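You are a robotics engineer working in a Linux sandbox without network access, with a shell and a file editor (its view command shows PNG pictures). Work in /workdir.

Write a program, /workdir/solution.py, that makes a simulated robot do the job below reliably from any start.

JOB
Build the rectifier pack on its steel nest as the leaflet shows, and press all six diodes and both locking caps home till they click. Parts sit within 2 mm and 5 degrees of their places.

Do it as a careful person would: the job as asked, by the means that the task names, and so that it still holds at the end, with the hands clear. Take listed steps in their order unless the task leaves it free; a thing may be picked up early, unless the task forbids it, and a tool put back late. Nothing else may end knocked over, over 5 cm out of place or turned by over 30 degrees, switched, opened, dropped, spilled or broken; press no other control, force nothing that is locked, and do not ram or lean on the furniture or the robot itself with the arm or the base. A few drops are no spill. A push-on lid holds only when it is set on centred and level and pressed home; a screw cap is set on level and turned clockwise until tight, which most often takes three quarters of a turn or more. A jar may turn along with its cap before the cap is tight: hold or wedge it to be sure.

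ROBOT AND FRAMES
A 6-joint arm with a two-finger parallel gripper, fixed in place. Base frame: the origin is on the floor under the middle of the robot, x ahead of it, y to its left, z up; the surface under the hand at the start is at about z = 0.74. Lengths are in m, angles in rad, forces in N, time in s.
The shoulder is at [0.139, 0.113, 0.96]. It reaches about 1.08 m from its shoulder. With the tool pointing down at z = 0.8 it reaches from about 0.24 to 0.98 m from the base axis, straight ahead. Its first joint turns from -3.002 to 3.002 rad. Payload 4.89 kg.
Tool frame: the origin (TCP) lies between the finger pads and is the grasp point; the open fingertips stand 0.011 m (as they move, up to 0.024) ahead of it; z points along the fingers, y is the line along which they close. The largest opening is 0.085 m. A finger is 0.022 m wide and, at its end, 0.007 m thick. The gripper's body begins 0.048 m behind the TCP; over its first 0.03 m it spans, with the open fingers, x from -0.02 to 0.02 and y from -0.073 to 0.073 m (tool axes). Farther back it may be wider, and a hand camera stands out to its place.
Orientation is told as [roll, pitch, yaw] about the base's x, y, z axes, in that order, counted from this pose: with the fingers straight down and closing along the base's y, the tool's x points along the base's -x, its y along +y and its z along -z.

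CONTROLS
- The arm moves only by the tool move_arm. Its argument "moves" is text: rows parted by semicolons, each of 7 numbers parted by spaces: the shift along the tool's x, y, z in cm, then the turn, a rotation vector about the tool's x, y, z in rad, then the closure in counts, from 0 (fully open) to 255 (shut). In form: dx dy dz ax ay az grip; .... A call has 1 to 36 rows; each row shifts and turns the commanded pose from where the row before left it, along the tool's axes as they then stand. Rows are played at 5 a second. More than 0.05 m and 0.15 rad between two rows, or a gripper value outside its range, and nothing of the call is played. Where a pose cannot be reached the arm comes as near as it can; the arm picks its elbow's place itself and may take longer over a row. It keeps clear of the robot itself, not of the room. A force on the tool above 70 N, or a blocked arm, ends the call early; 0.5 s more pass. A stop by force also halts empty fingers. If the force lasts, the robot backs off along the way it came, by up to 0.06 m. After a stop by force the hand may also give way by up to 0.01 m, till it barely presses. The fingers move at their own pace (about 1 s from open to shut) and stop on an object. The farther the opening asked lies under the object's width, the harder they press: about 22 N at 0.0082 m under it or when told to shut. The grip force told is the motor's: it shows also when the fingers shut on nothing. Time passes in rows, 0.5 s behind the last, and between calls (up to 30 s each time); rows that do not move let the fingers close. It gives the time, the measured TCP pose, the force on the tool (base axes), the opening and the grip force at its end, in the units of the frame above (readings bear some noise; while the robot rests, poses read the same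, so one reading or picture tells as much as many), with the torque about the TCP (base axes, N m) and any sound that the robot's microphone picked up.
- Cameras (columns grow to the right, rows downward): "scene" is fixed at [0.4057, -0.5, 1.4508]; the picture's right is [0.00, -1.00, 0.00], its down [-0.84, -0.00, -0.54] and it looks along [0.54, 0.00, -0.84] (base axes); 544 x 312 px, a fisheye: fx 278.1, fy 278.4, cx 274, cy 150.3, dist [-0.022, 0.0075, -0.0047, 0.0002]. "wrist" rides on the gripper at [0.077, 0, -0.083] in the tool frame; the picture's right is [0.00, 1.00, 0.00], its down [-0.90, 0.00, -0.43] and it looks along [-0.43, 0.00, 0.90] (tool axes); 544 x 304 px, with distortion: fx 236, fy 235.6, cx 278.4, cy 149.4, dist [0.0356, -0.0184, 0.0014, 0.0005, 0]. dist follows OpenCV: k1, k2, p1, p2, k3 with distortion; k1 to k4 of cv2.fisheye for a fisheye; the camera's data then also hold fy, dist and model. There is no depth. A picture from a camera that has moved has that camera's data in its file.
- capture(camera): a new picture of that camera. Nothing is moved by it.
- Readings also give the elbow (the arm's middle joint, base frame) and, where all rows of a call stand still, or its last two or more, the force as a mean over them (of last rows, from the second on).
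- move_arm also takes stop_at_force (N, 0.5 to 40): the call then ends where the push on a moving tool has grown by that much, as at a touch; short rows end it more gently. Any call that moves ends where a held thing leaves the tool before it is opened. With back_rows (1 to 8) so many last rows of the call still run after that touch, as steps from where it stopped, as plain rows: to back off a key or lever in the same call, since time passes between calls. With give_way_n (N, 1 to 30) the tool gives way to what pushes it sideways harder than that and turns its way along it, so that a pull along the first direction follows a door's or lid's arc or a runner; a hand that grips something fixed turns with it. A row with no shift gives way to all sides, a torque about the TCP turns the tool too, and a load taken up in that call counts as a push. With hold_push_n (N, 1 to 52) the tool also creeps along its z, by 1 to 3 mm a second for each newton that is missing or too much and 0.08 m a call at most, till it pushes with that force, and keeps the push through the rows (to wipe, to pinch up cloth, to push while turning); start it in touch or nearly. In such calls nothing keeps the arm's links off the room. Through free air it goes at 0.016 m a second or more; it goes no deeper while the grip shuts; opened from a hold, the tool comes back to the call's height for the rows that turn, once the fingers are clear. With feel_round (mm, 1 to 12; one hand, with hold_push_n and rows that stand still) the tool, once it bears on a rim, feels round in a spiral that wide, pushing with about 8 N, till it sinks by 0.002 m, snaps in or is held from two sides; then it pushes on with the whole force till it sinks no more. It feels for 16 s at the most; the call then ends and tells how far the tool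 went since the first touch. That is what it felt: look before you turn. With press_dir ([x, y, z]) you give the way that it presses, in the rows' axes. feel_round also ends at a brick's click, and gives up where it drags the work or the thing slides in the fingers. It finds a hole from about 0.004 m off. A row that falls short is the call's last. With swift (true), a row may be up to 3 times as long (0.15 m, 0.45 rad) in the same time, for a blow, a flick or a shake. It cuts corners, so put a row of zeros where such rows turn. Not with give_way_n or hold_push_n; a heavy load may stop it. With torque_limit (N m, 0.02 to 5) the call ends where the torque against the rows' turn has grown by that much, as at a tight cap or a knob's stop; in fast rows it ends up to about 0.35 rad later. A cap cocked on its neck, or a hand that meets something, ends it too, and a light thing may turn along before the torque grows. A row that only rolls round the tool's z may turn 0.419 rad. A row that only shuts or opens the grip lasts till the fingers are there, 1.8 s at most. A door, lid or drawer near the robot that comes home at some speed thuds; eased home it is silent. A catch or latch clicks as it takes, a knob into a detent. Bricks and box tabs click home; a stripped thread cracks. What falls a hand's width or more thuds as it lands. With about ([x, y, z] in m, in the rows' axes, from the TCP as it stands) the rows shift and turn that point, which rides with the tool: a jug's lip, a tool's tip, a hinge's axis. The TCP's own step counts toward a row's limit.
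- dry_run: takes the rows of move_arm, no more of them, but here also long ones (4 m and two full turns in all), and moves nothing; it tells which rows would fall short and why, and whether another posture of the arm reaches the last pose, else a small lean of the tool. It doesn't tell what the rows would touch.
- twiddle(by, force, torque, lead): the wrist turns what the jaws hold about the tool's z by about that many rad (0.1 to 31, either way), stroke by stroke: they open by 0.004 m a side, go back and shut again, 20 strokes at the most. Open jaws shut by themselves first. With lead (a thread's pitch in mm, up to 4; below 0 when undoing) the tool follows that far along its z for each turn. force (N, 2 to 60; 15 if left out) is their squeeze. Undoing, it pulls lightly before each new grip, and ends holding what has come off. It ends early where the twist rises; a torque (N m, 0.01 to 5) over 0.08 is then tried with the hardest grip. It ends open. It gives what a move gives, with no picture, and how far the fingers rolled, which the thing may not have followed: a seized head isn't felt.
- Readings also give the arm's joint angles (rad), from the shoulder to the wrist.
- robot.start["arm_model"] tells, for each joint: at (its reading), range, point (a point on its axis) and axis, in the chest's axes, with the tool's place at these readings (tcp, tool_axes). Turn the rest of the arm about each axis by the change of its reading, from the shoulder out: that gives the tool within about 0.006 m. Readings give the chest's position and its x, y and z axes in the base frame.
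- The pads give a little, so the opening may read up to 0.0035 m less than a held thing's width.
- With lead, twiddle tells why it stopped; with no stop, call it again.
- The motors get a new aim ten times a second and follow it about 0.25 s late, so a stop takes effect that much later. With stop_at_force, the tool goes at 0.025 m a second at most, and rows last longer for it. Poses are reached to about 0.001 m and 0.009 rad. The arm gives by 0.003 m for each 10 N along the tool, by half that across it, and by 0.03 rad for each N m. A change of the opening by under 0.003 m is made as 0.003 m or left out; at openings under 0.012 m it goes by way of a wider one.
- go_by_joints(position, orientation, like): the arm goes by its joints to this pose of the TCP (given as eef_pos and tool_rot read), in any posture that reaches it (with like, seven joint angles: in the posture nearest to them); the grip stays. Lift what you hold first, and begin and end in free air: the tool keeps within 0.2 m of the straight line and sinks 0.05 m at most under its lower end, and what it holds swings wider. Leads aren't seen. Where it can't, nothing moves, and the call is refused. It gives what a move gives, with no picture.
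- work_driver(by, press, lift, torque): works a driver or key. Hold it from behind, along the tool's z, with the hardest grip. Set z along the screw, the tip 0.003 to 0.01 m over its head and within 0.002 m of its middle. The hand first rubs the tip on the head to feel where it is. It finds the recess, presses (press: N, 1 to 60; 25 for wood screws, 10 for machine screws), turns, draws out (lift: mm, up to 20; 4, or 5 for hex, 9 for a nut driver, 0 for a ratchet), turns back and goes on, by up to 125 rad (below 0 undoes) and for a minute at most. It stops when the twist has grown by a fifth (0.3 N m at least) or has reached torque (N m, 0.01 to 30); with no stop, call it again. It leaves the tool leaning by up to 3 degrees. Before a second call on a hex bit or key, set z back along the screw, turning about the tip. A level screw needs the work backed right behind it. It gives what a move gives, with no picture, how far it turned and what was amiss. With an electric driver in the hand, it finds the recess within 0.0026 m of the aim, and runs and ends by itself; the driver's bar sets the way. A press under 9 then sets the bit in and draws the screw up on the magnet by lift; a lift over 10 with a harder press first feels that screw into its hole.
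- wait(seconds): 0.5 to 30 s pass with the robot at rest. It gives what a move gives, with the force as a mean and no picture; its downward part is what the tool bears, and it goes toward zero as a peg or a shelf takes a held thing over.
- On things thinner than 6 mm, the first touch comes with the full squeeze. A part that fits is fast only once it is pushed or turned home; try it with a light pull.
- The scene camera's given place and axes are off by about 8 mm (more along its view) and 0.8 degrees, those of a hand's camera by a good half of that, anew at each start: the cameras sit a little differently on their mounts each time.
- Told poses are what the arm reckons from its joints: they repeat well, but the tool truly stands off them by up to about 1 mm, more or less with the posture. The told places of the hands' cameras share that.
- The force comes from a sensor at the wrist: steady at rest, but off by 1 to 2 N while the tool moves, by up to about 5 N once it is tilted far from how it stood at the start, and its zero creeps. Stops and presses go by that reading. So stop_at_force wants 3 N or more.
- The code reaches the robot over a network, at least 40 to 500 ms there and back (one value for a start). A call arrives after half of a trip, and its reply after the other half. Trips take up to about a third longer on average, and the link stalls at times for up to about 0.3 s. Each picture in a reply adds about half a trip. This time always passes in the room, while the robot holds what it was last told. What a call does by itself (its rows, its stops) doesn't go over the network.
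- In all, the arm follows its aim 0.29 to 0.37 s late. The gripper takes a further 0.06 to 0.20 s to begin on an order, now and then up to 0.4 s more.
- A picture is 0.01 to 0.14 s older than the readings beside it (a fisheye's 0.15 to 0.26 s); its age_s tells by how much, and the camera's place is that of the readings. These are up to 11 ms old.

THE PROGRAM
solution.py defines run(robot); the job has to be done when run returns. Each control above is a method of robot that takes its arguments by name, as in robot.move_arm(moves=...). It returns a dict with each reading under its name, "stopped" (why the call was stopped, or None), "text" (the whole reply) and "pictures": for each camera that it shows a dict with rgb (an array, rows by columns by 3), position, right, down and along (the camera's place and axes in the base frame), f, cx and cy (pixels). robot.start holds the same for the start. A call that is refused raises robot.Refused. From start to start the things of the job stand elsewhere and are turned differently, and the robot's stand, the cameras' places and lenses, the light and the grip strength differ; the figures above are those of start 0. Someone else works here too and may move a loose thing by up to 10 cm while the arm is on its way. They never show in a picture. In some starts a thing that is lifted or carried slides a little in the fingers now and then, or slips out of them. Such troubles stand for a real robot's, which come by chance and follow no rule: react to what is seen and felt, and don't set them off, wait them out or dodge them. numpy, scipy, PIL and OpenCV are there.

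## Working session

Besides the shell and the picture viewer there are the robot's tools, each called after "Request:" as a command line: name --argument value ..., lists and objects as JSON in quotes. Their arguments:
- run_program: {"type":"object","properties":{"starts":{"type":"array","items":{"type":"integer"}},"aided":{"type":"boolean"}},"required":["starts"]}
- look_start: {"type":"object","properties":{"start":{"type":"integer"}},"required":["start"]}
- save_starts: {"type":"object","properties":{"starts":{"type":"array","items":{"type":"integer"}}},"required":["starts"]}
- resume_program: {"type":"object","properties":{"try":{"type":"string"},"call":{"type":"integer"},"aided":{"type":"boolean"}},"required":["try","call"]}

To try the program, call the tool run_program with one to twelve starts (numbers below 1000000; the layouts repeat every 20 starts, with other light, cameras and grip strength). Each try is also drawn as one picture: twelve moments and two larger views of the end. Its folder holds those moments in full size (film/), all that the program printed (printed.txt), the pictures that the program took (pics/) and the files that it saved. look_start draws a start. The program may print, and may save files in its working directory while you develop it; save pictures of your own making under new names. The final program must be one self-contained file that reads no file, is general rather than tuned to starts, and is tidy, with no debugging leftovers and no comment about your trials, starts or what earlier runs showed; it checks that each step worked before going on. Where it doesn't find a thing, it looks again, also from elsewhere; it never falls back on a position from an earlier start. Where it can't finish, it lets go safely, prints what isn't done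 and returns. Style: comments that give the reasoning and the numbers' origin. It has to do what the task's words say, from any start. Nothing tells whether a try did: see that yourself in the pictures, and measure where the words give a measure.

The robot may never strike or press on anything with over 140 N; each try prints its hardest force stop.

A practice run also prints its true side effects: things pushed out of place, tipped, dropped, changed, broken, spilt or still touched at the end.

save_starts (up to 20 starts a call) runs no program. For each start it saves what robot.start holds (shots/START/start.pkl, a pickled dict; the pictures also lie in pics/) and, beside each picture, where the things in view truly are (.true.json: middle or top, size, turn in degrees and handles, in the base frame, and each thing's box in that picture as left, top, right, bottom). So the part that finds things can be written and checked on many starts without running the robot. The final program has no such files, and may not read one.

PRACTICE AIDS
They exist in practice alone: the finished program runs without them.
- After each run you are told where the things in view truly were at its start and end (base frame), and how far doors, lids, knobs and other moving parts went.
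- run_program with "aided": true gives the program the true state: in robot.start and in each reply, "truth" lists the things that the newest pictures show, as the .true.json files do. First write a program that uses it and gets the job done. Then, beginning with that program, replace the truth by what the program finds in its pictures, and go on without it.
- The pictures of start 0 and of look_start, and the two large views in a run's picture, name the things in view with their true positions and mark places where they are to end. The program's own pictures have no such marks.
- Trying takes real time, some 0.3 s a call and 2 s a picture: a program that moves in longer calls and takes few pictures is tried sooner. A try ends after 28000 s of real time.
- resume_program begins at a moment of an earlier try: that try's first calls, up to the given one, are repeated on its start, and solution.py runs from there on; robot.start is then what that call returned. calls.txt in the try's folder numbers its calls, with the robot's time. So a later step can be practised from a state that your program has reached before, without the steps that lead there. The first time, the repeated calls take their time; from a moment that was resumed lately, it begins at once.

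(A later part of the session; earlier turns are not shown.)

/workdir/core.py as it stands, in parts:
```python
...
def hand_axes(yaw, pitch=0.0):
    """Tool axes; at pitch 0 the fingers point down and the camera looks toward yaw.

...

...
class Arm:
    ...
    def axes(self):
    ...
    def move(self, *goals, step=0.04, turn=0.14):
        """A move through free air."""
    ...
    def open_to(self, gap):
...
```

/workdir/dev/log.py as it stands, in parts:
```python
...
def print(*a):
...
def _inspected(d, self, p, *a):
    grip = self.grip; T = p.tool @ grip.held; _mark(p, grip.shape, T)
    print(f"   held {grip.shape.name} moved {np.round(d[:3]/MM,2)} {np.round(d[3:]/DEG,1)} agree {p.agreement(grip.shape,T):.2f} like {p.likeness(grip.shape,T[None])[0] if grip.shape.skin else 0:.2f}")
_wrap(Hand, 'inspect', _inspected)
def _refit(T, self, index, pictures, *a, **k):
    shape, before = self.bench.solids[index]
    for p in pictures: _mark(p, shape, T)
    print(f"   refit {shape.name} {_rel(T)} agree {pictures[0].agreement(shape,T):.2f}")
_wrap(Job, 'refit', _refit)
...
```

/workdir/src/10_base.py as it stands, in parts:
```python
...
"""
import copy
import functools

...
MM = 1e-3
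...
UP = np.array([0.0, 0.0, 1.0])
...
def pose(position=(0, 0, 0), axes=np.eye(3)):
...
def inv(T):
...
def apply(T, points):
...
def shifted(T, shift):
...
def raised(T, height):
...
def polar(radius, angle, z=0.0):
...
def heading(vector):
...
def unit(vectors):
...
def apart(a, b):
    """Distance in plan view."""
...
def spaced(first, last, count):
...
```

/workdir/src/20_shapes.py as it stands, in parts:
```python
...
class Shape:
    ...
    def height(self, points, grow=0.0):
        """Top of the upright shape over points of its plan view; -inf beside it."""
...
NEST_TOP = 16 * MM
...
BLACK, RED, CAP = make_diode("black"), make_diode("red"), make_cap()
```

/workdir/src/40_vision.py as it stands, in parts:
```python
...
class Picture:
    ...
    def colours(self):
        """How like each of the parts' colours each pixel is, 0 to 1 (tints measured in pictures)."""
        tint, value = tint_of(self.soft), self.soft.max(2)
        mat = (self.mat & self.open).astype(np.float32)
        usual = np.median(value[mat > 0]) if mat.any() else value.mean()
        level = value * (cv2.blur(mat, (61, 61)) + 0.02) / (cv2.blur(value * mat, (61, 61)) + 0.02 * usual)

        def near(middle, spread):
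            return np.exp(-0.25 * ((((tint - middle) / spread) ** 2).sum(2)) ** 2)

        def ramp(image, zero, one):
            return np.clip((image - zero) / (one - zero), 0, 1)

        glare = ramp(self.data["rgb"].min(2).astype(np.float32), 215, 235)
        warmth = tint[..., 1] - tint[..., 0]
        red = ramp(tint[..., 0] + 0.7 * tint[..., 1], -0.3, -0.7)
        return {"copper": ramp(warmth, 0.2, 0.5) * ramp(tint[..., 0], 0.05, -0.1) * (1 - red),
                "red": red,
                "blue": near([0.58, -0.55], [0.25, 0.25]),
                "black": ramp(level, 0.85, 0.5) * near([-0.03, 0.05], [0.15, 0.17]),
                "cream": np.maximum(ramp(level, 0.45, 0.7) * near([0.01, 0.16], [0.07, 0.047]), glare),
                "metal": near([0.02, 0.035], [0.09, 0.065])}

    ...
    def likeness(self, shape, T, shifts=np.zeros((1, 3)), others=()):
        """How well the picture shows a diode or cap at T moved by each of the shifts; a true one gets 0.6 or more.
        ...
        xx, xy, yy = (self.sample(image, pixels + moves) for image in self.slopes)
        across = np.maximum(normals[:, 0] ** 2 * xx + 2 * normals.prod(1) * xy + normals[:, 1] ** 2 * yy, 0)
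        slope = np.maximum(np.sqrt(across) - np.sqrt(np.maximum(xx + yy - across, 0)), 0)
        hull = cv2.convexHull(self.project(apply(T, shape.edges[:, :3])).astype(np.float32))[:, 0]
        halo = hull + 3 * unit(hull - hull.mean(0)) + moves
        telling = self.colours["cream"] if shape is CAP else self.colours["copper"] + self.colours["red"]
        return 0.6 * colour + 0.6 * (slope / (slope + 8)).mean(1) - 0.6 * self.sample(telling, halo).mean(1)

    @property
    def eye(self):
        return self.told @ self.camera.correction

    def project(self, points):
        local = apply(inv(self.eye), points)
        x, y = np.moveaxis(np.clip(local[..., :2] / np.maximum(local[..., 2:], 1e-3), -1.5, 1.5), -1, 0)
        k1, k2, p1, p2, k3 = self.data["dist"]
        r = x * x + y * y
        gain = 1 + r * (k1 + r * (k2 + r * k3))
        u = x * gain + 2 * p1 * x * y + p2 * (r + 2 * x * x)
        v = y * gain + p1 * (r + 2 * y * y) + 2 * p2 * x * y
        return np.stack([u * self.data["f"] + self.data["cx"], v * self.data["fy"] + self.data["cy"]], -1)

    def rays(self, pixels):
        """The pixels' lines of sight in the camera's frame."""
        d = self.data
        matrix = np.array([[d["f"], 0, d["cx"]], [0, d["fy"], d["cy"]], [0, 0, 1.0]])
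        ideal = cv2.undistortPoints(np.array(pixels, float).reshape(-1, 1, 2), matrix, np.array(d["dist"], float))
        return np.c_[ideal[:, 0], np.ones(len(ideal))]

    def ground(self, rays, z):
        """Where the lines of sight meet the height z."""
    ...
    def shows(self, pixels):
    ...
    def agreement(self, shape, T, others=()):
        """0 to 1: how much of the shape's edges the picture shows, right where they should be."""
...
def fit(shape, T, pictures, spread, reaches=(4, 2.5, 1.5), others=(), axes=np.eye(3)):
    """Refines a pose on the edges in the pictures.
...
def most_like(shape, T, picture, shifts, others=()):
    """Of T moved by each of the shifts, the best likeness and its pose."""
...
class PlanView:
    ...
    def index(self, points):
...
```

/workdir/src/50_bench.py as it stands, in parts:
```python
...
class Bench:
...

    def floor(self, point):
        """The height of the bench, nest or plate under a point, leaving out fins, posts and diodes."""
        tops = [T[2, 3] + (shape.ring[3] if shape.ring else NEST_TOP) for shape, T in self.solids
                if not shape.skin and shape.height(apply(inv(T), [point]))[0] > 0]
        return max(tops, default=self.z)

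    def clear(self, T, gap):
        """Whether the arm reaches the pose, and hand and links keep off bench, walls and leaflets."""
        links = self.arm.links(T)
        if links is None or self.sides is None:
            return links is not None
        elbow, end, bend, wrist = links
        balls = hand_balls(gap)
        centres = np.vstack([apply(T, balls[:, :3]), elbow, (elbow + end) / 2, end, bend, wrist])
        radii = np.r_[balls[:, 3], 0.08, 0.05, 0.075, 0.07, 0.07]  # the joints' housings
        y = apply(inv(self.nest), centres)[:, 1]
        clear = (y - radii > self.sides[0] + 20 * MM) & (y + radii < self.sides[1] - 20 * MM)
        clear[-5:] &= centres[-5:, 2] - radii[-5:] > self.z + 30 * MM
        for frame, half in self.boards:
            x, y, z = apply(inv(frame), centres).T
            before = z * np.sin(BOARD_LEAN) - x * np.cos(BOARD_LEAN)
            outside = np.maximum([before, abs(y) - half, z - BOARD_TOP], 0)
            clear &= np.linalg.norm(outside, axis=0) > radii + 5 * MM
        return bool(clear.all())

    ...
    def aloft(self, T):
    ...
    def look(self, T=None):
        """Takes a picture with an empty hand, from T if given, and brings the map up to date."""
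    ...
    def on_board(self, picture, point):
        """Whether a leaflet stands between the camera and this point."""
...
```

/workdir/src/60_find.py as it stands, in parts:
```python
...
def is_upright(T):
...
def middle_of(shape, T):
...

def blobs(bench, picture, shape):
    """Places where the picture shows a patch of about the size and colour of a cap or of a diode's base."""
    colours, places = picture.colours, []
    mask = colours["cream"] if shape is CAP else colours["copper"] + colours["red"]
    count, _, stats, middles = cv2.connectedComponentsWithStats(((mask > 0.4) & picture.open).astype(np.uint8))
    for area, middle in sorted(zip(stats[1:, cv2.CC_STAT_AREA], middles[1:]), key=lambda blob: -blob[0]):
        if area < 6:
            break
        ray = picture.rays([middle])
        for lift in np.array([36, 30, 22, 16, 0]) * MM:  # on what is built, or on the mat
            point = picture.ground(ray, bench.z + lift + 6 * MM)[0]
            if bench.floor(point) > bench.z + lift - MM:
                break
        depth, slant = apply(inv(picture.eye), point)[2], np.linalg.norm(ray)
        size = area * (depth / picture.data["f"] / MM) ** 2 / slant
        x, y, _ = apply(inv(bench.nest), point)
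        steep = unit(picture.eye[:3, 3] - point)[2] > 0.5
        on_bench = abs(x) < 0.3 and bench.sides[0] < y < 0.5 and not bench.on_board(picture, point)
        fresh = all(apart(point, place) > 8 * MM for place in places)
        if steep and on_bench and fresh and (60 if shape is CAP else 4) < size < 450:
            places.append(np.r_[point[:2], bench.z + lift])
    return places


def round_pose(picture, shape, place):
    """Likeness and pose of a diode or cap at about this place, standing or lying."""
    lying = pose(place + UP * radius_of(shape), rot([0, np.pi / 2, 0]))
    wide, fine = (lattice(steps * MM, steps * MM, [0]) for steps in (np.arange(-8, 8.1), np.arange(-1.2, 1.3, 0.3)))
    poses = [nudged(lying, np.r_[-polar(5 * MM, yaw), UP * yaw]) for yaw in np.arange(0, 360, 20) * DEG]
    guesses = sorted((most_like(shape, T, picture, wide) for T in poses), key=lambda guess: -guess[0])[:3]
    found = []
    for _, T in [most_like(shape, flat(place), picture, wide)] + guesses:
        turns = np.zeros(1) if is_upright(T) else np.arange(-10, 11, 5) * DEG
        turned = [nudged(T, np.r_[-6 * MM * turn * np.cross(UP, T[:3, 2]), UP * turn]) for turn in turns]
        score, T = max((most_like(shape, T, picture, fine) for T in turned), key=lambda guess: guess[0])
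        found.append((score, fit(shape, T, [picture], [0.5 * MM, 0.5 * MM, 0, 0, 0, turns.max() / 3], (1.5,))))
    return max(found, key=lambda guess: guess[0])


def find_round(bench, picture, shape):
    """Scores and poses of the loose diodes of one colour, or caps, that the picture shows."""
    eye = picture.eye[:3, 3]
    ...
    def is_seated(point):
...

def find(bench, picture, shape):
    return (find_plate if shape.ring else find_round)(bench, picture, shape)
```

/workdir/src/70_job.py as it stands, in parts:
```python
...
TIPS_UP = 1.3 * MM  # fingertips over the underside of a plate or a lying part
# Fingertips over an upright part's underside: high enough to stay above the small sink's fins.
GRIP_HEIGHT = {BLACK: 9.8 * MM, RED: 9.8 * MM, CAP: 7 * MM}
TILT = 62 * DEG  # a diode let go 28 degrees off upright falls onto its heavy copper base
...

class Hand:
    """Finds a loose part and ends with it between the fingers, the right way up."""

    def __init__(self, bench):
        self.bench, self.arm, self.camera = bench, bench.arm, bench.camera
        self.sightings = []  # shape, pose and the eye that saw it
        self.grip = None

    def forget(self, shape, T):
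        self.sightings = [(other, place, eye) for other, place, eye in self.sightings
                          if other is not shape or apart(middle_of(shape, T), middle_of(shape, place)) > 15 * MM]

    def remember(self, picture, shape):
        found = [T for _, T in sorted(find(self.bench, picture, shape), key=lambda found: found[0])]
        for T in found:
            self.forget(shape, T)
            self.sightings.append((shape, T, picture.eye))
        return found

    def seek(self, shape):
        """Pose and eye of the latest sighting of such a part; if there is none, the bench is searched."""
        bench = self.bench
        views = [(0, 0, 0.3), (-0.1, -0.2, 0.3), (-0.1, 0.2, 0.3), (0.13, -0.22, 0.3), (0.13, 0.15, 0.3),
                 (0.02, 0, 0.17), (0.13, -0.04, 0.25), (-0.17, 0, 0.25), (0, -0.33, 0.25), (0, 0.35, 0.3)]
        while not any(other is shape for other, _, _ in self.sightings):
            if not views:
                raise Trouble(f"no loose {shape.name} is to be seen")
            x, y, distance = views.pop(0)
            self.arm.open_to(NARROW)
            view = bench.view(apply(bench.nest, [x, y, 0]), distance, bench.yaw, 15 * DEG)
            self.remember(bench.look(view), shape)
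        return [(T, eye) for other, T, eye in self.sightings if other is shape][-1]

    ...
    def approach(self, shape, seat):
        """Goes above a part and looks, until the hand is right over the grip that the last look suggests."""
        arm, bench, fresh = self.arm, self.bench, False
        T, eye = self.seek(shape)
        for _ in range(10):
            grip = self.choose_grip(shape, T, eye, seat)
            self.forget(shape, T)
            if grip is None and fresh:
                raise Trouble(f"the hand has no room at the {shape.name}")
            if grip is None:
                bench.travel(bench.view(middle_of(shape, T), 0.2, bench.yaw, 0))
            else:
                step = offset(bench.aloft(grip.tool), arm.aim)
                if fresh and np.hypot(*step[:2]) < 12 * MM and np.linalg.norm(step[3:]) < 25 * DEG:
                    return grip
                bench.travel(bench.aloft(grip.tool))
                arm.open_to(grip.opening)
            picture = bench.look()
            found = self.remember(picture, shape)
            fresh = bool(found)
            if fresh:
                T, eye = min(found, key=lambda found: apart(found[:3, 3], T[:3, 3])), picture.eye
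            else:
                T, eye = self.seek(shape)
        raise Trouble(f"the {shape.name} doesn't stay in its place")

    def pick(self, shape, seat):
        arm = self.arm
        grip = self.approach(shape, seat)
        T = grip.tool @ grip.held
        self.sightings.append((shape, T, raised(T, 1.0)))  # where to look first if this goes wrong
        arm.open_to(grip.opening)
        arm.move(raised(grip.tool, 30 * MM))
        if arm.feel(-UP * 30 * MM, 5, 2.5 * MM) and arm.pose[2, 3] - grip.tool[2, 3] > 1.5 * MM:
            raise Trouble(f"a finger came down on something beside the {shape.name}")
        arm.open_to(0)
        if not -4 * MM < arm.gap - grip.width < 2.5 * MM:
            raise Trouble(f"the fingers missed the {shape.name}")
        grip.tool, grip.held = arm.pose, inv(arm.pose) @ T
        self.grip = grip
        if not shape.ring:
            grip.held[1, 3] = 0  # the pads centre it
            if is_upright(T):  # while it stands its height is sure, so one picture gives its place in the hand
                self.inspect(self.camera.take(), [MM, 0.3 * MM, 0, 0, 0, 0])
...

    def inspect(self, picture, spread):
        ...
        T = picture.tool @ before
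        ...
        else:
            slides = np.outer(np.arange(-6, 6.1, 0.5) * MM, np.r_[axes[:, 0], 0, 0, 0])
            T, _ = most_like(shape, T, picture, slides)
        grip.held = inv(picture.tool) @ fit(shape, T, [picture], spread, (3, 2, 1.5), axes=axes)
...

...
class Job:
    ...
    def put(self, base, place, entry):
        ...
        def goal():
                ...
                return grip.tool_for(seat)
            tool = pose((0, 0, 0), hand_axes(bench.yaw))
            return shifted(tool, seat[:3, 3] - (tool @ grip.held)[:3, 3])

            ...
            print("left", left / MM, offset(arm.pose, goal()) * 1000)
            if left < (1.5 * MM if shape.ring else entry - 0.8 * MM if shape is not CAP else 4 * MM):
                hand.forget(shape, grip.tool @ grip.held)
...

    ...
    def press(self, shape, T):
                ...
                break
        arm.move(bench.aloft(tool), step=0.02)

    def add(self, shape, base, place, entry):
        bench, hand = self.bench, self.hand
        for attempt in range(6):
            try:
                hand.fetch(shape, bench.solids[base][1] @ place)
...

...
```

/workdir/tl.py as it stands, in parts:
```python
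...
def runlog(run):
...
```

View /workdir/v/a.png

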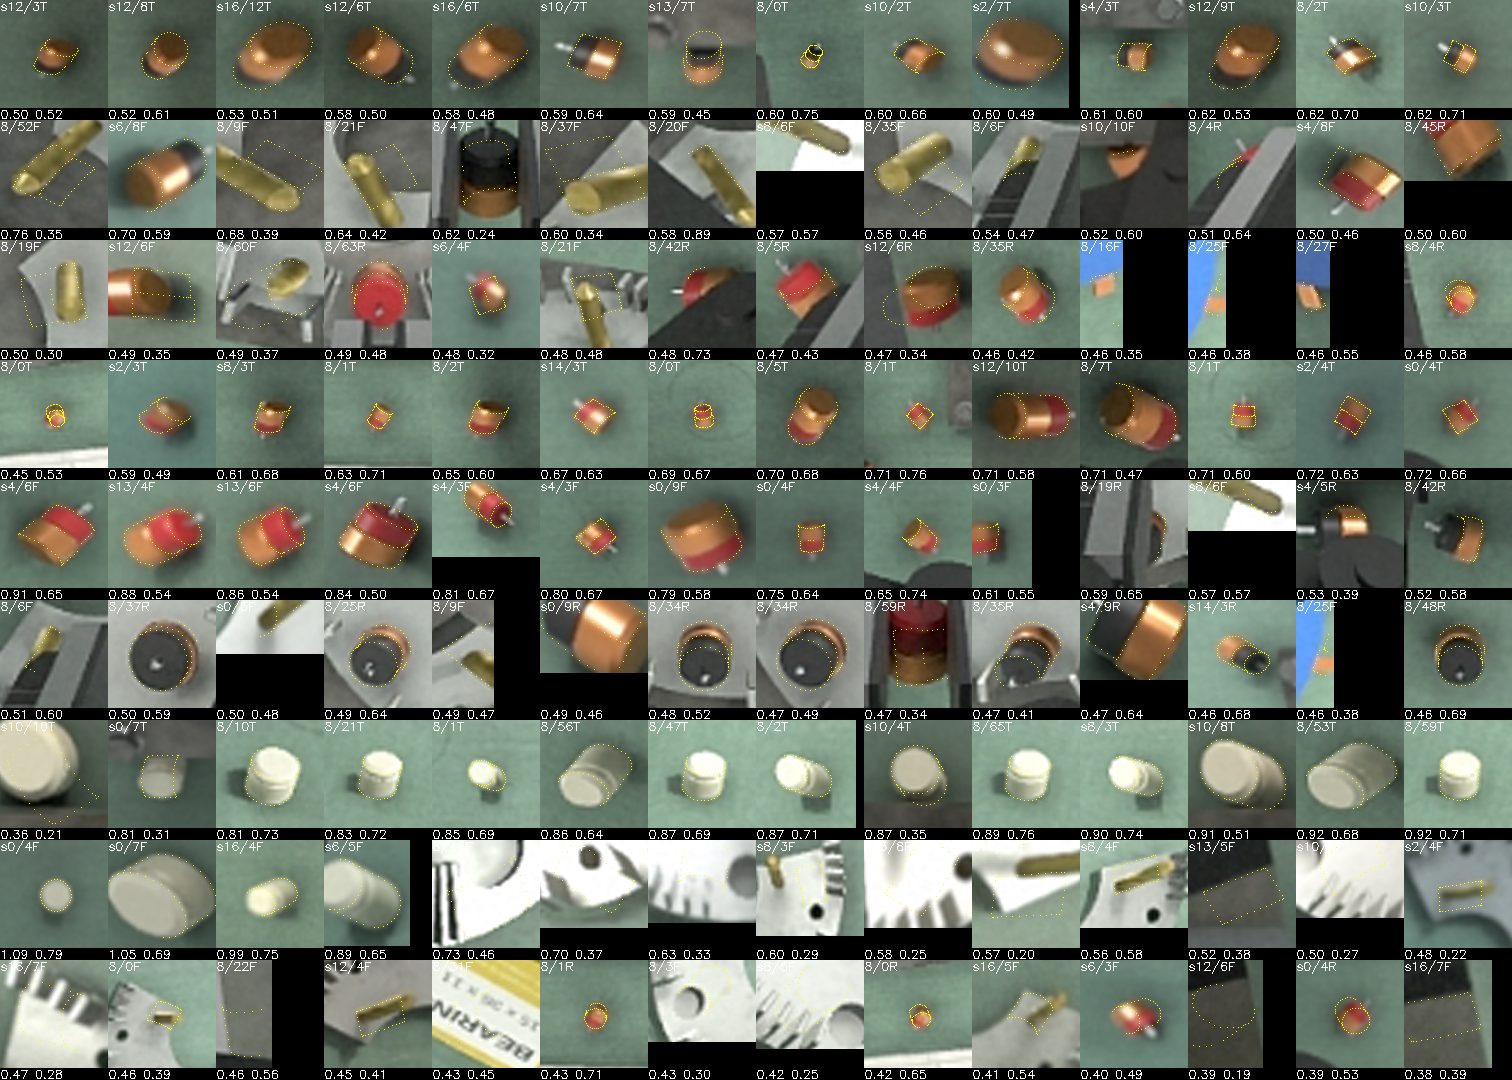

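```bash
cd /workdir; python3 - <<'E'
s=open('src/40_vision.py').read()
s=s.replace('''        return {"copper": ramp(warmth, 0.2, 0.5) * ramp(tint[..., 0], 0.05, -0.1) * (1 - red),''','''        brass = ramp(tint[..., 1] + 2 * tint[..., 0], 0.1, 0.3)
        return {"copper": ramp(warmth, 0.2, 0.5) * (1 - brass) * (1 - red),''')
open('src/40_vision.py','w').write(s)

s=open('src/60_find.py').read()
a=s.index("def blobs("); b=s.index("def round_pose(")
s=s[:a]+'''def blobs(bench, picture, shape):
    """For each patch with about the size and colour of a cap or a diode's base, the places where it may rest."""
    colours, taken = picture.colours, []
    mask = colours["cream"] if shape is CAP else colours["copper"] + colours["red"]
    count, _, stats, middles = cv2.connectedComponentsWithStats(((mask > 0.4) & picture.open).astype(np.uint8))
    near = np.vstack([[0, 0, 0], polar(7 * MM, spaced(0, 2 * np.pi, 6))])
    for area, middle in sorted(zip(stats[1:, cv2.CC_STAT_AREA], middles[1:]), key=lambda blob: -blob[0]):
        if area < 6:
            break
        ray = picture.rays([middle])
        point = picture.ground(ray, bench.z + 6 * MM)[0]
        size = area * (apply(inv(picture.eye), point)[2] / picture.data["f"] / MM) ** 2 / np.linalg.norm(ray)
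        x, y, _ = apply(inv(bench.nest), point)
        steep = unit(picture.eye[:3, 3] - point)[2] > 0.5
        on_bench = abs(x) < 0.3 and bench.sides[0] < y < 0.5 and not bench.on_board(picture, point)
        fresh = all(apart(point, other) > 8 * MM for other in taken)
        if steep and on_bench and fresh and (60 if shape is CAP else 4) < size < 600:
            taken.append(point)
            places = [picture.ground(ray, z + 6 * MM)[0] - UP * 6 * MM for z in bench.levels]
            yield [place for place in places if (abs(bench.floor(place + near) - place[2]) < MM).any()]


'''+s[b:]
s=s.replace('''        found.append((score, fit(shape''','''        score += 0.06 * (shape is CAP and is_upright(T))  # a cap looks much the same either way, and mostly stands
        found.append((score, fit(shape''')
a=s.index("    found = []\n    for place in blobs("); b=s.index("def find(bench")
s=s[:a]+'''    found = []
    for places in blobs(bench, picture, shape):
        if places and not is_seated(places[0] + UP * 6 * MM):
            score, T = max((round_pose(picture, shape, place) for place in places), key=lambda guess: guess[0])
            shown = picture.shows(picture.project(apply(T, shape.edges[:, :3]))).mean()
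            if score > (0.8 if shape is CAP else 0.55) and shown > 0.7 and not is_seated(middle_of(shape, T)):
                found.append((score, T))
    return found


'''+s[b:]
open('src/60_find.py','w').write(s)

s=open('src/50_bench.py').read()
a=s.index("    def floor(self, point):"); b=s.index("    def clear(self")
s=s[:a]+'''    @property
    def levels(self):
        """Heights on which a loose part may rest: mat, nest and the plates built on it."""
        return [self.z, self.z + NEST_TOP] + [T[2, 3] + shape.ring[3] for shape, T in self.solids if shape.ring]

    def floor(self, points):
        """The highest of those levels under each point."""
        floor = np.full(points.shape[:-1], self.z)
        for level, (shape, T) in zip(self.levels[1:], [solid for solid in self.solids if not solid[0].skin]):
            floor[shape.height(apply(inv(T), points)) > 0] = level
        return floor

'''+s[b:]
open('src/50_bench.py','w').write(s)

s=open('src/70_job.py').read()
s=s.replace('''# Fingertips over an upright part's underside: high enough to stay above the small sink's fins.
GRIP_HEIGHT = {BLACK: 9.8 * MM, RED: 9.8 * MM, CAP: 7 * MM}''','''# Fingertips over an upright part's underside: as high as can be, for the fins, but with 4.5 mm
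# of the part between the pads, since they ride up over less than 2.5 mm.
GRIP_HEIGHT = {BLACK: 8.3 * MM, RED: 8.3 * MM, CAP: 6 * MM}''')
a=s.index("    def forget(self, shape, T):"); b=s.index("    def seek(self, shape):")
s=s[:a]+'''    def forget(self, shape, T):
        middle = middle_of(shape, T)
        self.sightings[shape] = [seen for seen in self.sightings[shape] if apart(middle, middle_of(shape, seen.T)) > 15 * MM]

    def expect(self, shape, T):
        """Notes where the hand has left a part: the first place to look."""
        self.forget(shape, T)
        self.sightings[shape].append(Sighting(2.0, T, raised(T, 1.0)))

    def remember(self, picture, shape):
        found = [Sighting(score, T, picture.eye) for score, T in find(self.bench, picture, shape)]
        for seen in sorted(found, key=lambda seen: seen.score):
            self.forget(shape, seen.T)
            self.sightings[shape].append(seen)
        return found

'''+s[b:]
s=s.replace('self.sightings = []  # shape, pose and the eye that saw it','self.sightings = collections.defaultdict(list)')
s=s.replace('class Hand:','Sighting = collections.namedtuple("Sighting", "score T eye")\n\n\nclass Hand:')
s=s.replace('"""Pose and eye of the latest sighting of such a part;','"""The surest sighting of such a part;')
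s=s.replace("while not any(other is shape for other, _, _ in self.sightings):","while not self.sightings[shape]:")
s=s.replace("return [(T, eye) for other, T, eye in self.sightings if other is shape][-1]","return max(self.sightings[shape], key=lambda seen: seen.score)")
s=s.replace("        T, eye = self.seek(shape)\n        for","        _, T, eye = self.seek(shape)\n        for")
s=s.replace('''            picture = bench.look()
            found = self.remember(picture, shape)
            fresh = bool(found)
            if fresh:
                T, eye = min(found, key=lambda found: apart(found[:3, 3], T[:3, 3])), picture.eye
            else:
                T, eye = self.seek(shape)
''','''            found = [seen for seen in self.remember(bench.look(), shape) if apart(seen.T[:3, 3], T[:3, 3]) < 25 * MM]
            fresh = bool(found)
            _, T, eye = max(found, key=lambda seen: seen.score) if found else self.seek(shape)
''')
s=s.replace("self.sightings.append((shape, T, raised(T, 1.0)))  # where to look first if this goes wrong","self.expect(shape, T)")
s=s.replace("        self.sightings.append((shape, T, raised(T, 1.0)))","        self.expect(shape, T)")
s=s.replace('''            slides = np.outer(np.arange(-6, 6.1, 0.5) * MM, np.r_[axes[:, 0], 0, 0, 0])
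            T, _ = most_like(shape, T, picture, slides)''','''            _, T = most_like(shape, T, picture, np.outer(np.arange(-6, 6.1, 0.25) * MM, axes[:, 0]))''')
s=s.replace('''            tool = pose((0, 0, 0), hand_axes(bench.yaw))
            return shifted(tool''','''            angle = heading(place[:3, 3])  # the fingers close along the radius, where the fins leave room
            tool = pose((0, 0, 0), hand_axes(bench.yaw + angle - np.copysign(np.pi / 2, angle)))
            return shifted(tool''')
s=s.replace("entry - 0.8 * MM if shape is not CAP","entry + 0.3 * MM if shape is not CAP")
s=s.replace('''                break
        arm.move(bench.aloft(tool), step=0.02)''','''                break
        arm.open_to(12 * MM)  # so narrow an opening shuts at a touch, on the diode's lead
        arm.move(bench.aloft(tool), step=0.02)''')
s=s.replace("        for attempt in range(6):\n            try:","        for attempt in range(4):\n            try:")
open('src/70_job.py','w').write(s)
s=open('src/10_base.py').read()
s=s.replace("import copy\n","import collections\nimport copy\n")
open('src/10_base.py','w').write(s)
s=open('dev/log.py').read()
s=s.replace("p.likeness(grip.shape,T[None])[0]","p.likeness(grip.shape,T)[0]")
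s=s.replace('''agree {pictures[0].agreement(shape,T):.2f}")''','''agree {pictures[0].agreement(shape,T):.2f} like {pictures[0].likeness(shape,T)[0] if shape.skin else 0:.2f}")''')
open('dev/log.py','w').write(s)
E
./build.sh dev/log.py; cat > t7.py <<'E'
from tl import *
L,b,P=runlog('011_start8'); built=b.built
for i in (9,11,13,18,20,33,34,38,52,60,70):
    b.built=built[:1 if i<8 else 2 if i<17 else 3 if i<25 else 4 if i<51 else 5 if i<54 else 6 if i<57 else 7]
    t=time.time()
    for sh in (BLACK,RED,CAP):
        for s,T in find(b,P(i),sh): print(i,sh.name,round(s,2),np.round((inv(b.nest)@T)[:3,3]/MM,1),round(T[2,2]))
    print('  t',round(time.time()-t,1))
E
python3 t7.py
```

```text
9 black diode 0.77 [ 117.  -142.3    6.3] 0
9 red diode 0.85 [  79.8 -105.4    6.3] 0
  t 1.0
11 black diode 0.84 [-29.6 151.2   0. ] 1
  t 1.1
13 black diode 0.85 [-28.5 151.7   0. ] 1
  t 1.2
18 black diode 0.76 [-135.8   27.1    6.3] 0
18 locking cap 0.98 [-108.8 -122.4    0. ] 1
  t 0.7
20 black diode 0.75 [-136.4   27.4    6.3] 0
  t 0.7
33 red diode 0.86 [125.  -42.9   6.3] 0
  t 0.6
34 red diode 0.88 [  79.9 -105.1    6.3] 0
  t 1.2
38 black diode 0.76 [  93.7 -316.4    6.3] 0
38 red diode 0.92 [   9.5 -256.3    6.3] 0
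38 red diode 0.91 [  79.7 -105.     6.3] 0
38 red diode 0.84 [124.9 -43.    6.3] 0
  t 1.2
  t 0.7
60 red diode 0.9 [-99.9 -18.5   0. ] 1
  t 1.5
70 red diode 0.81 [128.3 -42.7   0. ] 1
70 red diode 0.83 [149.3 -25.7   0. ] 1
  t 2.2
```

Request:
run_program --starts '[8,0,1]'

```text
start 8: the program ran to its end; ended at 341 s after 174 calls; force stops 0; side effects: none; picture: runs/012_start8/film.png
truly, at the start (base frame, m): large heat sink middle [0.655, 0.171, 0.754], turned -98.0 degrees; lead frame middle [0.826, 0.204, 0.744], turned -71.0 degrees; small heat sink middle [0.667, 0.005, 0.747], turned -5.0 degrees; black diode middle [0.887, -0.118, 0.746], turned -139.0 degrees; black diode middle [0.864, -0.282, 0.746], turned 142.0 degrees; black diode middle [0.641, 0.066, 0.746], turned 90.0 degrees; red diode middle [0.777, -0.225, 0.746], turned 173.0 degrees; red diode middle [0.91, -0.017, 0.746], turned -29.0 degrees; red diode middle [0.849, -0.08, 0.746], turned -148.0 degrees; locking cap middle [0.669, -0.091, 0.746], turned -162.0 degrees; locking cap middle [0.612, -0.252, 0.746], turned -87.0 degrees
truly, at the end (base frame, m): large heat sink middle [0.797, 0.03, 0.77], turned -90.0 degrees; lead frame middle [0.826, 0.204, 0.744], turned -71.0 degrees; small heat sink middle [0.667, 0.005, 0.747], turned -5.0 degrees; black diode middle [0.91, -0.056, 0.746], turned 1.0 degrees; black diode middle [0.829, 0.029, 0.768], turned -104.0 degrees; black diode middle [0.807, -0.013, 0.768], turned 33.0 degrees; red diode middle [0.777, -0.225, 0.746], turned 173.0 degrees; red diode middle [0.91, -0.017, 0.746], turned -29.0 degrees; red diode middle [0.849, -0.08, 0.746], turned -148.0 degrees; locking cap middle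 [0.669, -0.091, 0.746], turned -162.0 degrees; locking cap middle [0.612, -0.252, 0.746], turned -87.0 degrees; rectifier leaflet middle [1.04, -0.008, 0.873], turned -91.0 degrees; bearing carton middle [0.802, 0.355, 0.748], turned -85.0 degrees
truly, parts that move: brown mailer right inner wall turns from 90 (shut) to 0 (open) degrees: 0 at the start, 0 to 0 on the way, 0 at the end; brown mailer right wall top turns from 90 (shut) to 0 (open) degrees: 0 at the start, 0 to 0 on the way, 0 at the end; brown mailer right outer wall turns from 90 (shut) to 0 (open) degrees: -0 at the start, -0 to -0 on the way, -0 at the end; brown mailer right front ear turns from 90 (shut) to 0 (open) degrees: -0 at the start, -0 to -0 on the way, -0 at the end
Traceback (most recent call last):
  File "solution.py", line 1590, in run
    try: _run(Spy(robot))
         ~~~~^^^^^^^^^^^^
  File "solution.py", line 1523, in run
    Job(robot).build()
    ~~~~~~~~~~~~~~~~^^
  File "solution.py", line 1512, in build
    self.add(BLACK, large, pose(polar(52 * MM, angle, 6 * MM - POCKET_DEPTH)), POCKET_DEPTH)
    ~~~~~~~~^^^^^^^^^^^^^^^^^^^^^^^^^^^^^^^^^^^^^^^^^^^^^^^^^^^^^^^^^^^^^^^^^^^^^^^^^^^^^^^^
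  File "solution.py", line 1495, in add
    raise Trouble("gave up")
<run_path>.Trouble: gave up

real s 243 cpu 39 pics 47 ['TROUBLE the fingers missed the black diode', 'TROUBLE the hand has no room at the black diode', 'TROUBLE the hand has no room at the black diode', 'TROUBLE the hand has no room at the black diode', 'TROUBLE the hand has no room at the black diode']

start 0: the program ran to its end; ended at 690 s after 357 calls; force stops 0; side effects: none; picture: runs/012_start0/film.png
truly, at the start (base frame, m): large heat sink middle [0.531, -0.284, 0.754], turned -166.0 degrees; lead frame middle [0.703, -0.299, 0.744], turned -153.0 degrees; small heat sink middle [0.749, -0.397, 0.747], turned -146.0 degrees; black diode middle [0.477, -0.53, 0.746], turned 153.0 degrees; black diode middle [0.44, -0.414, 0.746], turned -168.0 degrees; black diode middle [0.355, -0.628, 0.746], turned 86.0 degrees; red diode middle [0.664, -0.53, 0.746], turned 90.0 degrees; red diode middle [0.348, -0.485, 0.746], turned -35.0 degrees; locking cap middle [0.555, -0.544, 0.746], turned 0.0 degrees; regulator carton middle [0.702, -0.128, 0.75], turned -49.0 degrees; bearing carton middle [0.783, -0.21, 0.748], turned -130.0 degrees; brown mailer right inner wall middle [0.81, -0.085, 0.741], turned to 0.0 degrees (shut 90.0, open 0.0); brown mailer right wall top middle [0.836, -0.059, 0.741], turned to 0.0 degrees (shut 90.0, open 0.0)
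truly, at the end (base frame, m): large heat sink middle [0.55, -0.436, 0.77], turned -135.0 degrees; lead frame middle [0.549, -0.432, 0.766], turned -134.0 degrees; small heat sink middle [0.545, -0.431, 0.777], turned -134.0 degrees; black diode middle [0.586, -0.413, 0.768], turned 84.0 degrees; black diode middle [0.527, -0.473, 0.768], turned -15.0 degrees; black diode middle [0.572, -0.459, 0.768], turned -122.0 degrees; red diode middle [0.564, -0.416, 0.782], turned -65.0 degrees; red diode middle [0.531, -0.45, 0.782], turned -24.0 degrees; red diode middle [0.556, -0.442, 0.782], turned -128.0 degrees; locking cap middle [0.507, -0.444, 0.782], turned -7.0 degrees; locking cap middle [0.557, -0.393, 0.782], turned 131.0 degrees; rectifier leaflet middle [0.711, -0.726, 0.873], turned -133.0 degrees; bearing carton middle [0.783, -0.21, 0.748], turned -130.0 degrees; regulator carton middle [0.702, -0.128, 0.75], turned -49.0 degrees; brush carton middle [0.91, -0.217, 0.748], turned -143.0 degrees; brown mailer right inner wall middle [0.81, -0.085, 0.741], turned to 0.0 degrees (shut 90.0, open 0.0)
truly, parts that move: brown mailer right inner wall turns from 90 (shut) to 0 (open) degrees: 0 at the start, 0 to 0 on the way, 0 at the end; brown mailer right wall top turns from 90 (shut) to 0 (open) degrees: 0 at the start, 0 to 0 on the way, 0 at the end; brown mailer right back ear turns from 90 (shut) to 0 (open) degrees: 0 at the start, 0 to 0 on the way, 0 at the end; brown mailer right outer wall turns from 90 (shut) to 0 (open) degrees: -0 at the start, -0 to -0 on the way, -0 at the end; brown mailer right front ear turns from 90 (shut) to 0 (open) degrees: -0 at the start, -0 to -0 on the way, -0 at the end; brown mailer right lid wing turns from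 90 (shut) to 0 (open) degrees: 0 at the start, 0 to 0 on the way, 0 at the end; brown mailer back wall turns from 90 (shut) to 0 (open) degrees: -0 at the start, -0 to -0 on the way, -0 at the end
real s 489 cpu 49 pics 66 ['TROUBLE stopped in row 17: the held thing left the tool; the commanded pose is now the measured one', 'TROUBLE the fingers missed the black diode', 'TROUBLE stopped in row 16: the held thing left the tool; the commanded pose is now the measured one']

start 1: the program ran to its end; ended at 826 s after 398 calls; force stops 0; side effects: none; picture: runs/012_start1/film.png
truly, at the start (base frame, m): large heat sink middle [0.661, 0.18, 0.754], turned -105.0 degrees; lead frame middle [0.694, 0.328, 0.744], turned -164.0 degrees; small heat sink middle [0.82, 0.299, 0.747], turned -132.0 degrees; black diode middle [0.743, 0.228, 0.746], turned -84.0 degrees; black diode middle [0.637, -0.026, 0.746], turned -55.0 degrees; black diode middle [0.765, -0.031, 0.746], turned -136.0 degrees; red diode middle [0.787, -0.132, 0.746], turned -13.0 degrees; red diode middle [0.718, -0.077, 0.746], turned -85.0 degrees; locking cap middle [0.633, -0.071, 0.746], turned -94.0 degrees; locking cap middle [0.713, -0.13, 0.746], turned 79.0 degrees
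truly, at the end (base frame, m): large heat sink middle [0.797, 0.13, 0.77], turned -90.0 degrees; lead frame middle [0.794, 0.131, 0.766], turned -90.0 degrees; small heat sink middle [0.791, 0.13, 0.777], turned -90.0 degrees; black diode middle [0.807, 0.173, 0.768], turned -17.0 degrees; black diode middle [0.807, 0.087, 0.768], turned 20.0 degrees; black diode middle [0.829, 0.13, 0.768], turned -74.0 degrees; red diode middle [0.794, 0.106, 0.782], turned 34.0 degrees; red diode middle [0.807, 0.13, 0.782], turned -77.0 degrees; red diode middle [0.794, 0.154, 0.782], turned 73.0 degrees; locking cap middle [0.772, 0.166, 0.782], turned -88.0 degrees; locking cap middle [0.772, 0.094, 0.782], turned 147.0 degrees; rectifier leaflet middle [1.096, 0.028, 0.873], turned -104.0 degrees; bearing carton middle [0.802, 0.455, 0.748], turned -85.0 degrees; regulator carton middle [0.687, 0.455, 0.75], turned -4.0 degrees; brown mailer right inner wall middle [0.733, 0.562, 0.741], turned to 0.0 degrees (shut 90.0, open 0.0)
truly, parts that move: brown mailer right inner wall turns from 90 (shut) to 0 (open) degrees: 0 at the start, 0 to 0 on the way, 0 at the end; brown mailer right wall top turns from 90 (shut) to 0 (open) degrees: 0 at the start, 0 to 0 on the way, 0 at the end; brown mailer right outer wall turns from 90 (shut) to 0 (open) degrees: -0 at the start, -0 to -0 on the way, -0 at the end; brown mailer right back ear turns from 90 (shut) to 0 (open) degrees: 0 at the start, 0 to 0 on the way, 0 at the end; brown mailer right lid wing turns from 90 (shut) to 0 (open) degrees: 0 at the start, 0 to 0 on the way, 0 at the end; brown mailer right front ear turns from 90 (shut) to 0 (open) degrees: -0 at the start, -0 to -0 on the way, -0 at the end
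real s 575 cpu 55 pics 76 ['TROUBLE stopped in row 36: the held thing left the tool; the commanded pose is now the measured one', 'TROUBLE stopped in row 11: the held thing left the tool; the commanded pose is now the measured one', 'TROUBLE stopped in row 8: the held thing left the tool; the commanded pose is now the measured one', 'TROUBLE stopped in row 10: the held thing left the tool; the commanded pose is now the measured one']
```

```bash
cd /workdir; cat > lg.sh <<'E'
#!/bin/bash
# lg.sh run [before after pattern]
f=runs/$1/log.txt
sed -e 's/; the commanded pose is now the measured one//' -e "s/{'stop_at_force': \([0-9]*\)}/<\1>/" -e 's/ z \[ 0.  0. -1.\]//' -e 's/\] move /] /' -e 's/  */ /g' $f | grep -v -e "^ grip" -e "\(travel\|open_to\|let_go\) tips [^a-z]*gap [0-9.]* F [^a-z]*$" | grep -B${2:-3} -A${3:-6} "${4:-TROUBLE}" | cut -c1-170
E
chmod +x lg.sh; ./lg.sh 012_start8 2 4; echo; ./lg.sh 012_start0 3 8; echo; ./lg.sh 012_start1 3 8
```

```text
[36] pick tips [ 107.1 -150.7 31.5] gap 23.3 F [-0.1 0.5 0.3] 
[37] pick/feel <5> tips [ 107.7 -150.6 1.8] gap 23.3 F [-0.2 -0.1 0.5] 
TROUBLE the fingers missed the black diode
[43] pic 10 pick/approach
[45] pic 11 pick/approach
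 found black diode 0.81 [ 93.4 -317.5 6.3] yaw 140.3 z [-0.77 0.64 0. ]
[46] pick tips [ 83. -309.1 31.8] gap 24.0 F [0.1 0.1 0.6] 
--
[133] pic 31 pick/approach
 found black diode 0.73 [133.3 -76.9 6.3] yaw -92.9 z [-0.05 -1. 0. ]
TROUBLE the hand has no room at the black diode
[138] pic 32 pick/approach/seek
[140] pic 33 pick/approach/seek
[142] pic 34 pick/approach/seek
[144] pic 35 pick/approach/seek
--
[146] pic 36 pick/approach
 found black diode 0.77 [132.5 -76.9 6.3] yaw -90.3 z [-0.01 -1. 0. ]
TROUBLE the hand has no room at the black diode
[151] pic 37 pick/approach/seek
[153] pic 38 pick/approach/seek
[155] pic 39 pick/approach/seek
[157] pic 40 pick/approach/seek
--
[159] pic 41 pick/approach
 found black diode 0.75 [132.5 -77. 6.3] yaw -90.3 z [-0.01 -1. 0. ]
TROUBLE the hand has no room at the black diode
[164] pic 42 pick/approach/seek
[166] pic 43 pick/approach/seek
[168] pic 44 pick/approach/seek
[170] pic 45 pick/approach/seek
--
[172] pic 46 pick/approach
 found black diode 0.74 [132.7 -76.8 6.3] yaw -90.4 z [-0.01 -1. 0. ]
TROUBLE the hand has no room at the black diode

[35] pick/feel <5> tips [ 29.8 -118.9 1.8] gap 24.1 F [-0.1 0. 0.8] 
[37] pick tips [ 30. -119.1 61.7] gap 12.5 F [ 0. -0.1 -0.2] 
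[38] stand_up/travel tips [-97.1 -19.5 41.9] gap 0.0 F [1.5 0.9 4.1] stopped in row 17: the held thing left the tool 
TROUBLE stopped in row 17: the held thing left the tool
[43] pic 9 pick/approach
 found black diode 0.74 [-69.2 -54.2 6.3] yaw -125.7 z [-0.58 -0.81 0. ]
 found black diode 0.76 [ 21.9 -280.3 6.3] yaw 132.6 z [-0.68 0.74 0. ]
[45] pic 10 pick/approach
 found black diode 0.76 [ 20.6 -279.7 6.3] yaw 127.8 z [-0.61 0.79 0. ]
[46] pick tips [ 12.5 -269.6 31.7] gap 24.1 F [-0.2 -0.2 0.8] 
[47] pick/feel <5> tips [ 12.5 -269.2 2. ] gap 24.1 F [ 0. -0.4 0.4] 
[49] pick tips [ 12.3 -269.4 62.9] gap 12.5 F [-0.1 0. -0.1] 
--
 found black diode 0.71 [-104.5 5.9 6.3] yaw 99.7 z [-0.17 0.99 0. ]
[116] pick tips [-106.8 18.7 30.9] gap 24.1 F [-0.3 -0.2 0.6] 
[117] pick/feel <5> tips [-106.4 18.6 1. ] gap 24.1 F [-0.2 -0.6 0.3] 
TROUBLE the fingers missed the black diode
[123] pic 23 pick/approach
 found black diode 0.72 [-88.8 -65.7 6.3] yaw 105.6 z [-0.27 0.96 0. ]
[125] pic 24 pick/approach
 found black diode 0.73 [-88.9 -65.4 6.3] yaw 101.9 z [-0.21 0.98 0. ]
[126] pick tips [-92.1 -52.4 31.2] gap 24.1 F [-0.3 -0.1 0.6] 
[127] pick/feel <5> tips [-91.7 -52.5 1.3] gap 24.1 F [-0.2 -0.2 0.6] 
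[129] pick tips [-91.9 -52.2 62.3] gap 12.5 F [-0.5 -0.4 0.1] 
[131] pic 25 stand_up
--
[197] pick/feel <5> tips [ 77.4 -182.5 1.5] gap 24.1 F [-0.4 -0.3 0.5] 
[199] pick tips [ 77.3 -182.1 61.9] gap 12.5 F [ 0.1 -0.1 -0.1] 
[200] stand_up/travel tips [ 4.2 -140.7 59.3] gap 0.0 F [ 1.1 -0.5 1.9] stopped in row 16: the held thing left the tool 
TROUBLE stopped in row 16: the held thing left the tool
[205] pic 38 pick/approach
 found red diode 0.75 [-100.2 -177.8 6.3] yaw 6.8 z [0.99 0.12 0. ]
[207] pic 39 pick/approach
 found red diode 0.82 [ -99.1 -177.8 6.3] yaw 10.5 z [0.98 0.18 0. ]
[208] pick tips [ -86.8 -175.2 31.5] gap 24.1 F [0. 0. 0.6] 
[209] pick/feel <5> tips [ -86.6 -175.3 1.3] gap 24.1 F [-0.1 -0.3 1. ] 
[211] pick tips [ -86.5 -175.4 61.6] gap 12.5 F [-0.3 -0.3 -0.1] 
[214] pic 40 stand_up

[43] pic 11 stand_up
 held black diode moved [ 2.48 -0.06 -0.09] [-0. -5.4 -0. ] agree 0.68 like 0.72
[44] stand_up/set_down/travel tips [-128.4 50.5 9.6] gap 0.0 F [ 0.3 -0.3 0. ] stopped in row 36: the held thing left the tool 
TROUBLE stopped in row 36: the held thing left the tool
[49] pic 12 pick/approach
 found black diode 0.65 [-135.4 42.6 6.3] yaw -143.0 z [-0.8 -0.6 0. ]
[51] pic 13 pick/approach
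 found black diode 0.75 [-145.3 -148.2 6.3] yaw -57.3 z [ 0.54 -0.84 0. ]
 found black diode 0.77 [ -5.8 -154.4 6.3] yaw -131.5 z [-0.66 -0.75 0. ]
[52] pick tips [ -13.9 -164. 32.2] gap 24.0 F [0. 0.3 0.8] 
[53] pick/feel <5> tips [ -13.3 -164.2 1.7] gap 24.0 F [0.6 0.3 1.2] 
[55] pick tips [ -14. -164. 61.9] gap 12.5 F [ 0.3 -0.2 0. ] 
--
[261] pick/feel <5> tips [ -58.3 -211.3 0.8] gap 24.0 F [0.8 0. 0.5] 
[263] pick tips [ -58.4 -211.2 61.6] gap 12.5 F [ 0.5 -0.6 -0.2] 
[264] stand_up/travel tips [-96.1 -10.6 41.3] gap 0.0 F [ 2.4 -0.5 0.5] stopped in row 11: the held thing left the tool 
TROUBLE stopped in row 11: the held thing left the tool
[269] pic 50 pick/approach
[272] pic 51 pick/approach/seek
 found red diode 0.81 [-105.3 12.4 6.3] yaw 112.9 z [-0.39 0.92 0. ]
[275] pic 52 pick/approach
 found red diode 0.89 [-105.1 12.7 6.3] yaw 110.0 z [-0.34 0.94 0. ]
[276] pick tips [-109.6 24.8 31.2] gap 24.0 F [ 1.1 -0.1 0. ] 
[277] pick/feel <5> tips [-109.9 25. 1.7] gap 24.0 F [ 0.7 -0.3 0.6] 
[279] pick tips [-109.9 25. 61.8] gap 12.5 F [ 0.9 -0.9 -0.4] 
[281] pic 53 stand_up
 held red diode moved [-0.63 -0.15 0.12] [-0. 2.9 -0. ] agree 0.62 like 0.73
[282] stand_up/set_down/travel tips [-126. 60.2 19.8] gap 0.0 F [ 2.3 -0.3 0.8] stopped in row 8: the held thing left the tool 
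TROUBLE stopped in row 8: the held thing left the tool
[287] pic 54 pick/approach
 found red diode 0.91 [-134.8 83.4 6.3] yaw 111.6 z [-0.37 0.93 0. ]
[289] pic 55 pick/approach
 found red diode 0.89 [-135.2 82.8 6.3] yaw 110.0 z [-0.34 0.94 0. ]
[290] pick tips [-139.6 94.5 32. ] gap 24.0 F [ 1.3 -0.3 0.8] 
[291] pick/feel <5> tips [-139.8 94.7 1.7] gap 24.0 F [ 0.9 -0.3 0.5] 
[293] pick tips [-139.7 94.7 62.5] gap 12.2 F [ 0.7 -0.7 0.1] 
[295] pic 56 stand_up
--
 held red diode moved [0.11 0.14 0. ] [ 0. 0. -0.] agree 0.35 like 0.63
[307] pick tips [-110.5 -59.5 61.5] gap 11.5 F [ 1.3 -0.8 -0.5] 
[308] put/travel tips [-47.9 -18.4 62.5] gap 0.0 F [ 0.4 -0.6 0.1] stopped in row 10: the held thing left the tool 
TROUBLE stopped in row 10: the held thing left the tool
[313] pic 59 pick/approach
[316] pic 60 pick/approach/seek
 found red diode 0.85 [-69. -25.1 6.3] yaw 144.6 z [-0.81 0.58 0. ]
[319] pic 61 pick/approach
 found red diode 0.86 [-69.2 -25.7 6.3] yaw 140.2 z [-0.77 0.64 0. ]
[320] pick tips [-79.1 -17.8 30.9] gap 24.0 F [ 1. -1. 0.6] 
[321] pick/feel <5> tips [-79. -17.8 1.6] gap 24.0 F [ 1.4 -0.2 0.8] 
[323] pick tips [-79.2 -17.6 61.8] gap 12.2 F [ 1.6 -0.3 -0.6] 
```

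```bash
cd /workdir; for r in 012_start0 012_start1; do grep -h "^left\|^press\|refit.*\(diode\|cap\)\|heard" runs/$r/log.txt | sed -e 's/\[.*press\/feel.*F/F/' -e 's/stopped in.*TOUCH//' | awk '{ if ($1=="left") printf "\nleft %.1f |", $2; else if ($1=="press") printf " p %.1f", $2; else if ($1=="refit") printf " %s like %s |", $3, $NF; else printf " %s", $NF}'; echo; done
```

```text
left 0.1 |
left 3.8 | diode like 0.53 | p 1.2 snap'] p -0.3
left 0.0 | diode like 0.61 | p 1.2 snap'] p -0.1
left 2.6 | diode like 0.83 | p 1.1 snap'] p -0.1
left 0.5 |
left 0.2 |
left 0.7 | diode like 0.82 | p 1.3 snap'] p -0.1
left 1.4 | diode like 0.86 | p 1.1 snap'] p -0.2
left 1.5 | diode like 0.86 | p 1.3 snap'] p 0.0
left 1.4 | cap like 1.07 | p 2.7 snap'] p 1.6
left 1.7 | cap like 0.99 | p 3.2 snap'] p 1.8

left 0.5 |
left 2.4 | diode like 0.62 | p 1.5 snap'] p 0.2
left 3.8 | diode like 0.85 | p 1.6 snap'] p 0.2
left 1.7 | diode like 0.83 | p 1.3 snap'] p 0.1
left 0.5 |
left 1.1 |
left 1.3 | diode like 0.81 | p 1.5 snap'] p 0.2
left 1.8 | diode like 0.86 | p 1.7 snap'] p 0.5
left 1.6 | diode like 0.89 | p 1.4 snap'] p 0.5
left 1.8 | cap like 1.03 | p 3.2 snap'] p 1.9
left 2.5 | cap like 0.97 | p 3.0 snap'] p 1.4
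```

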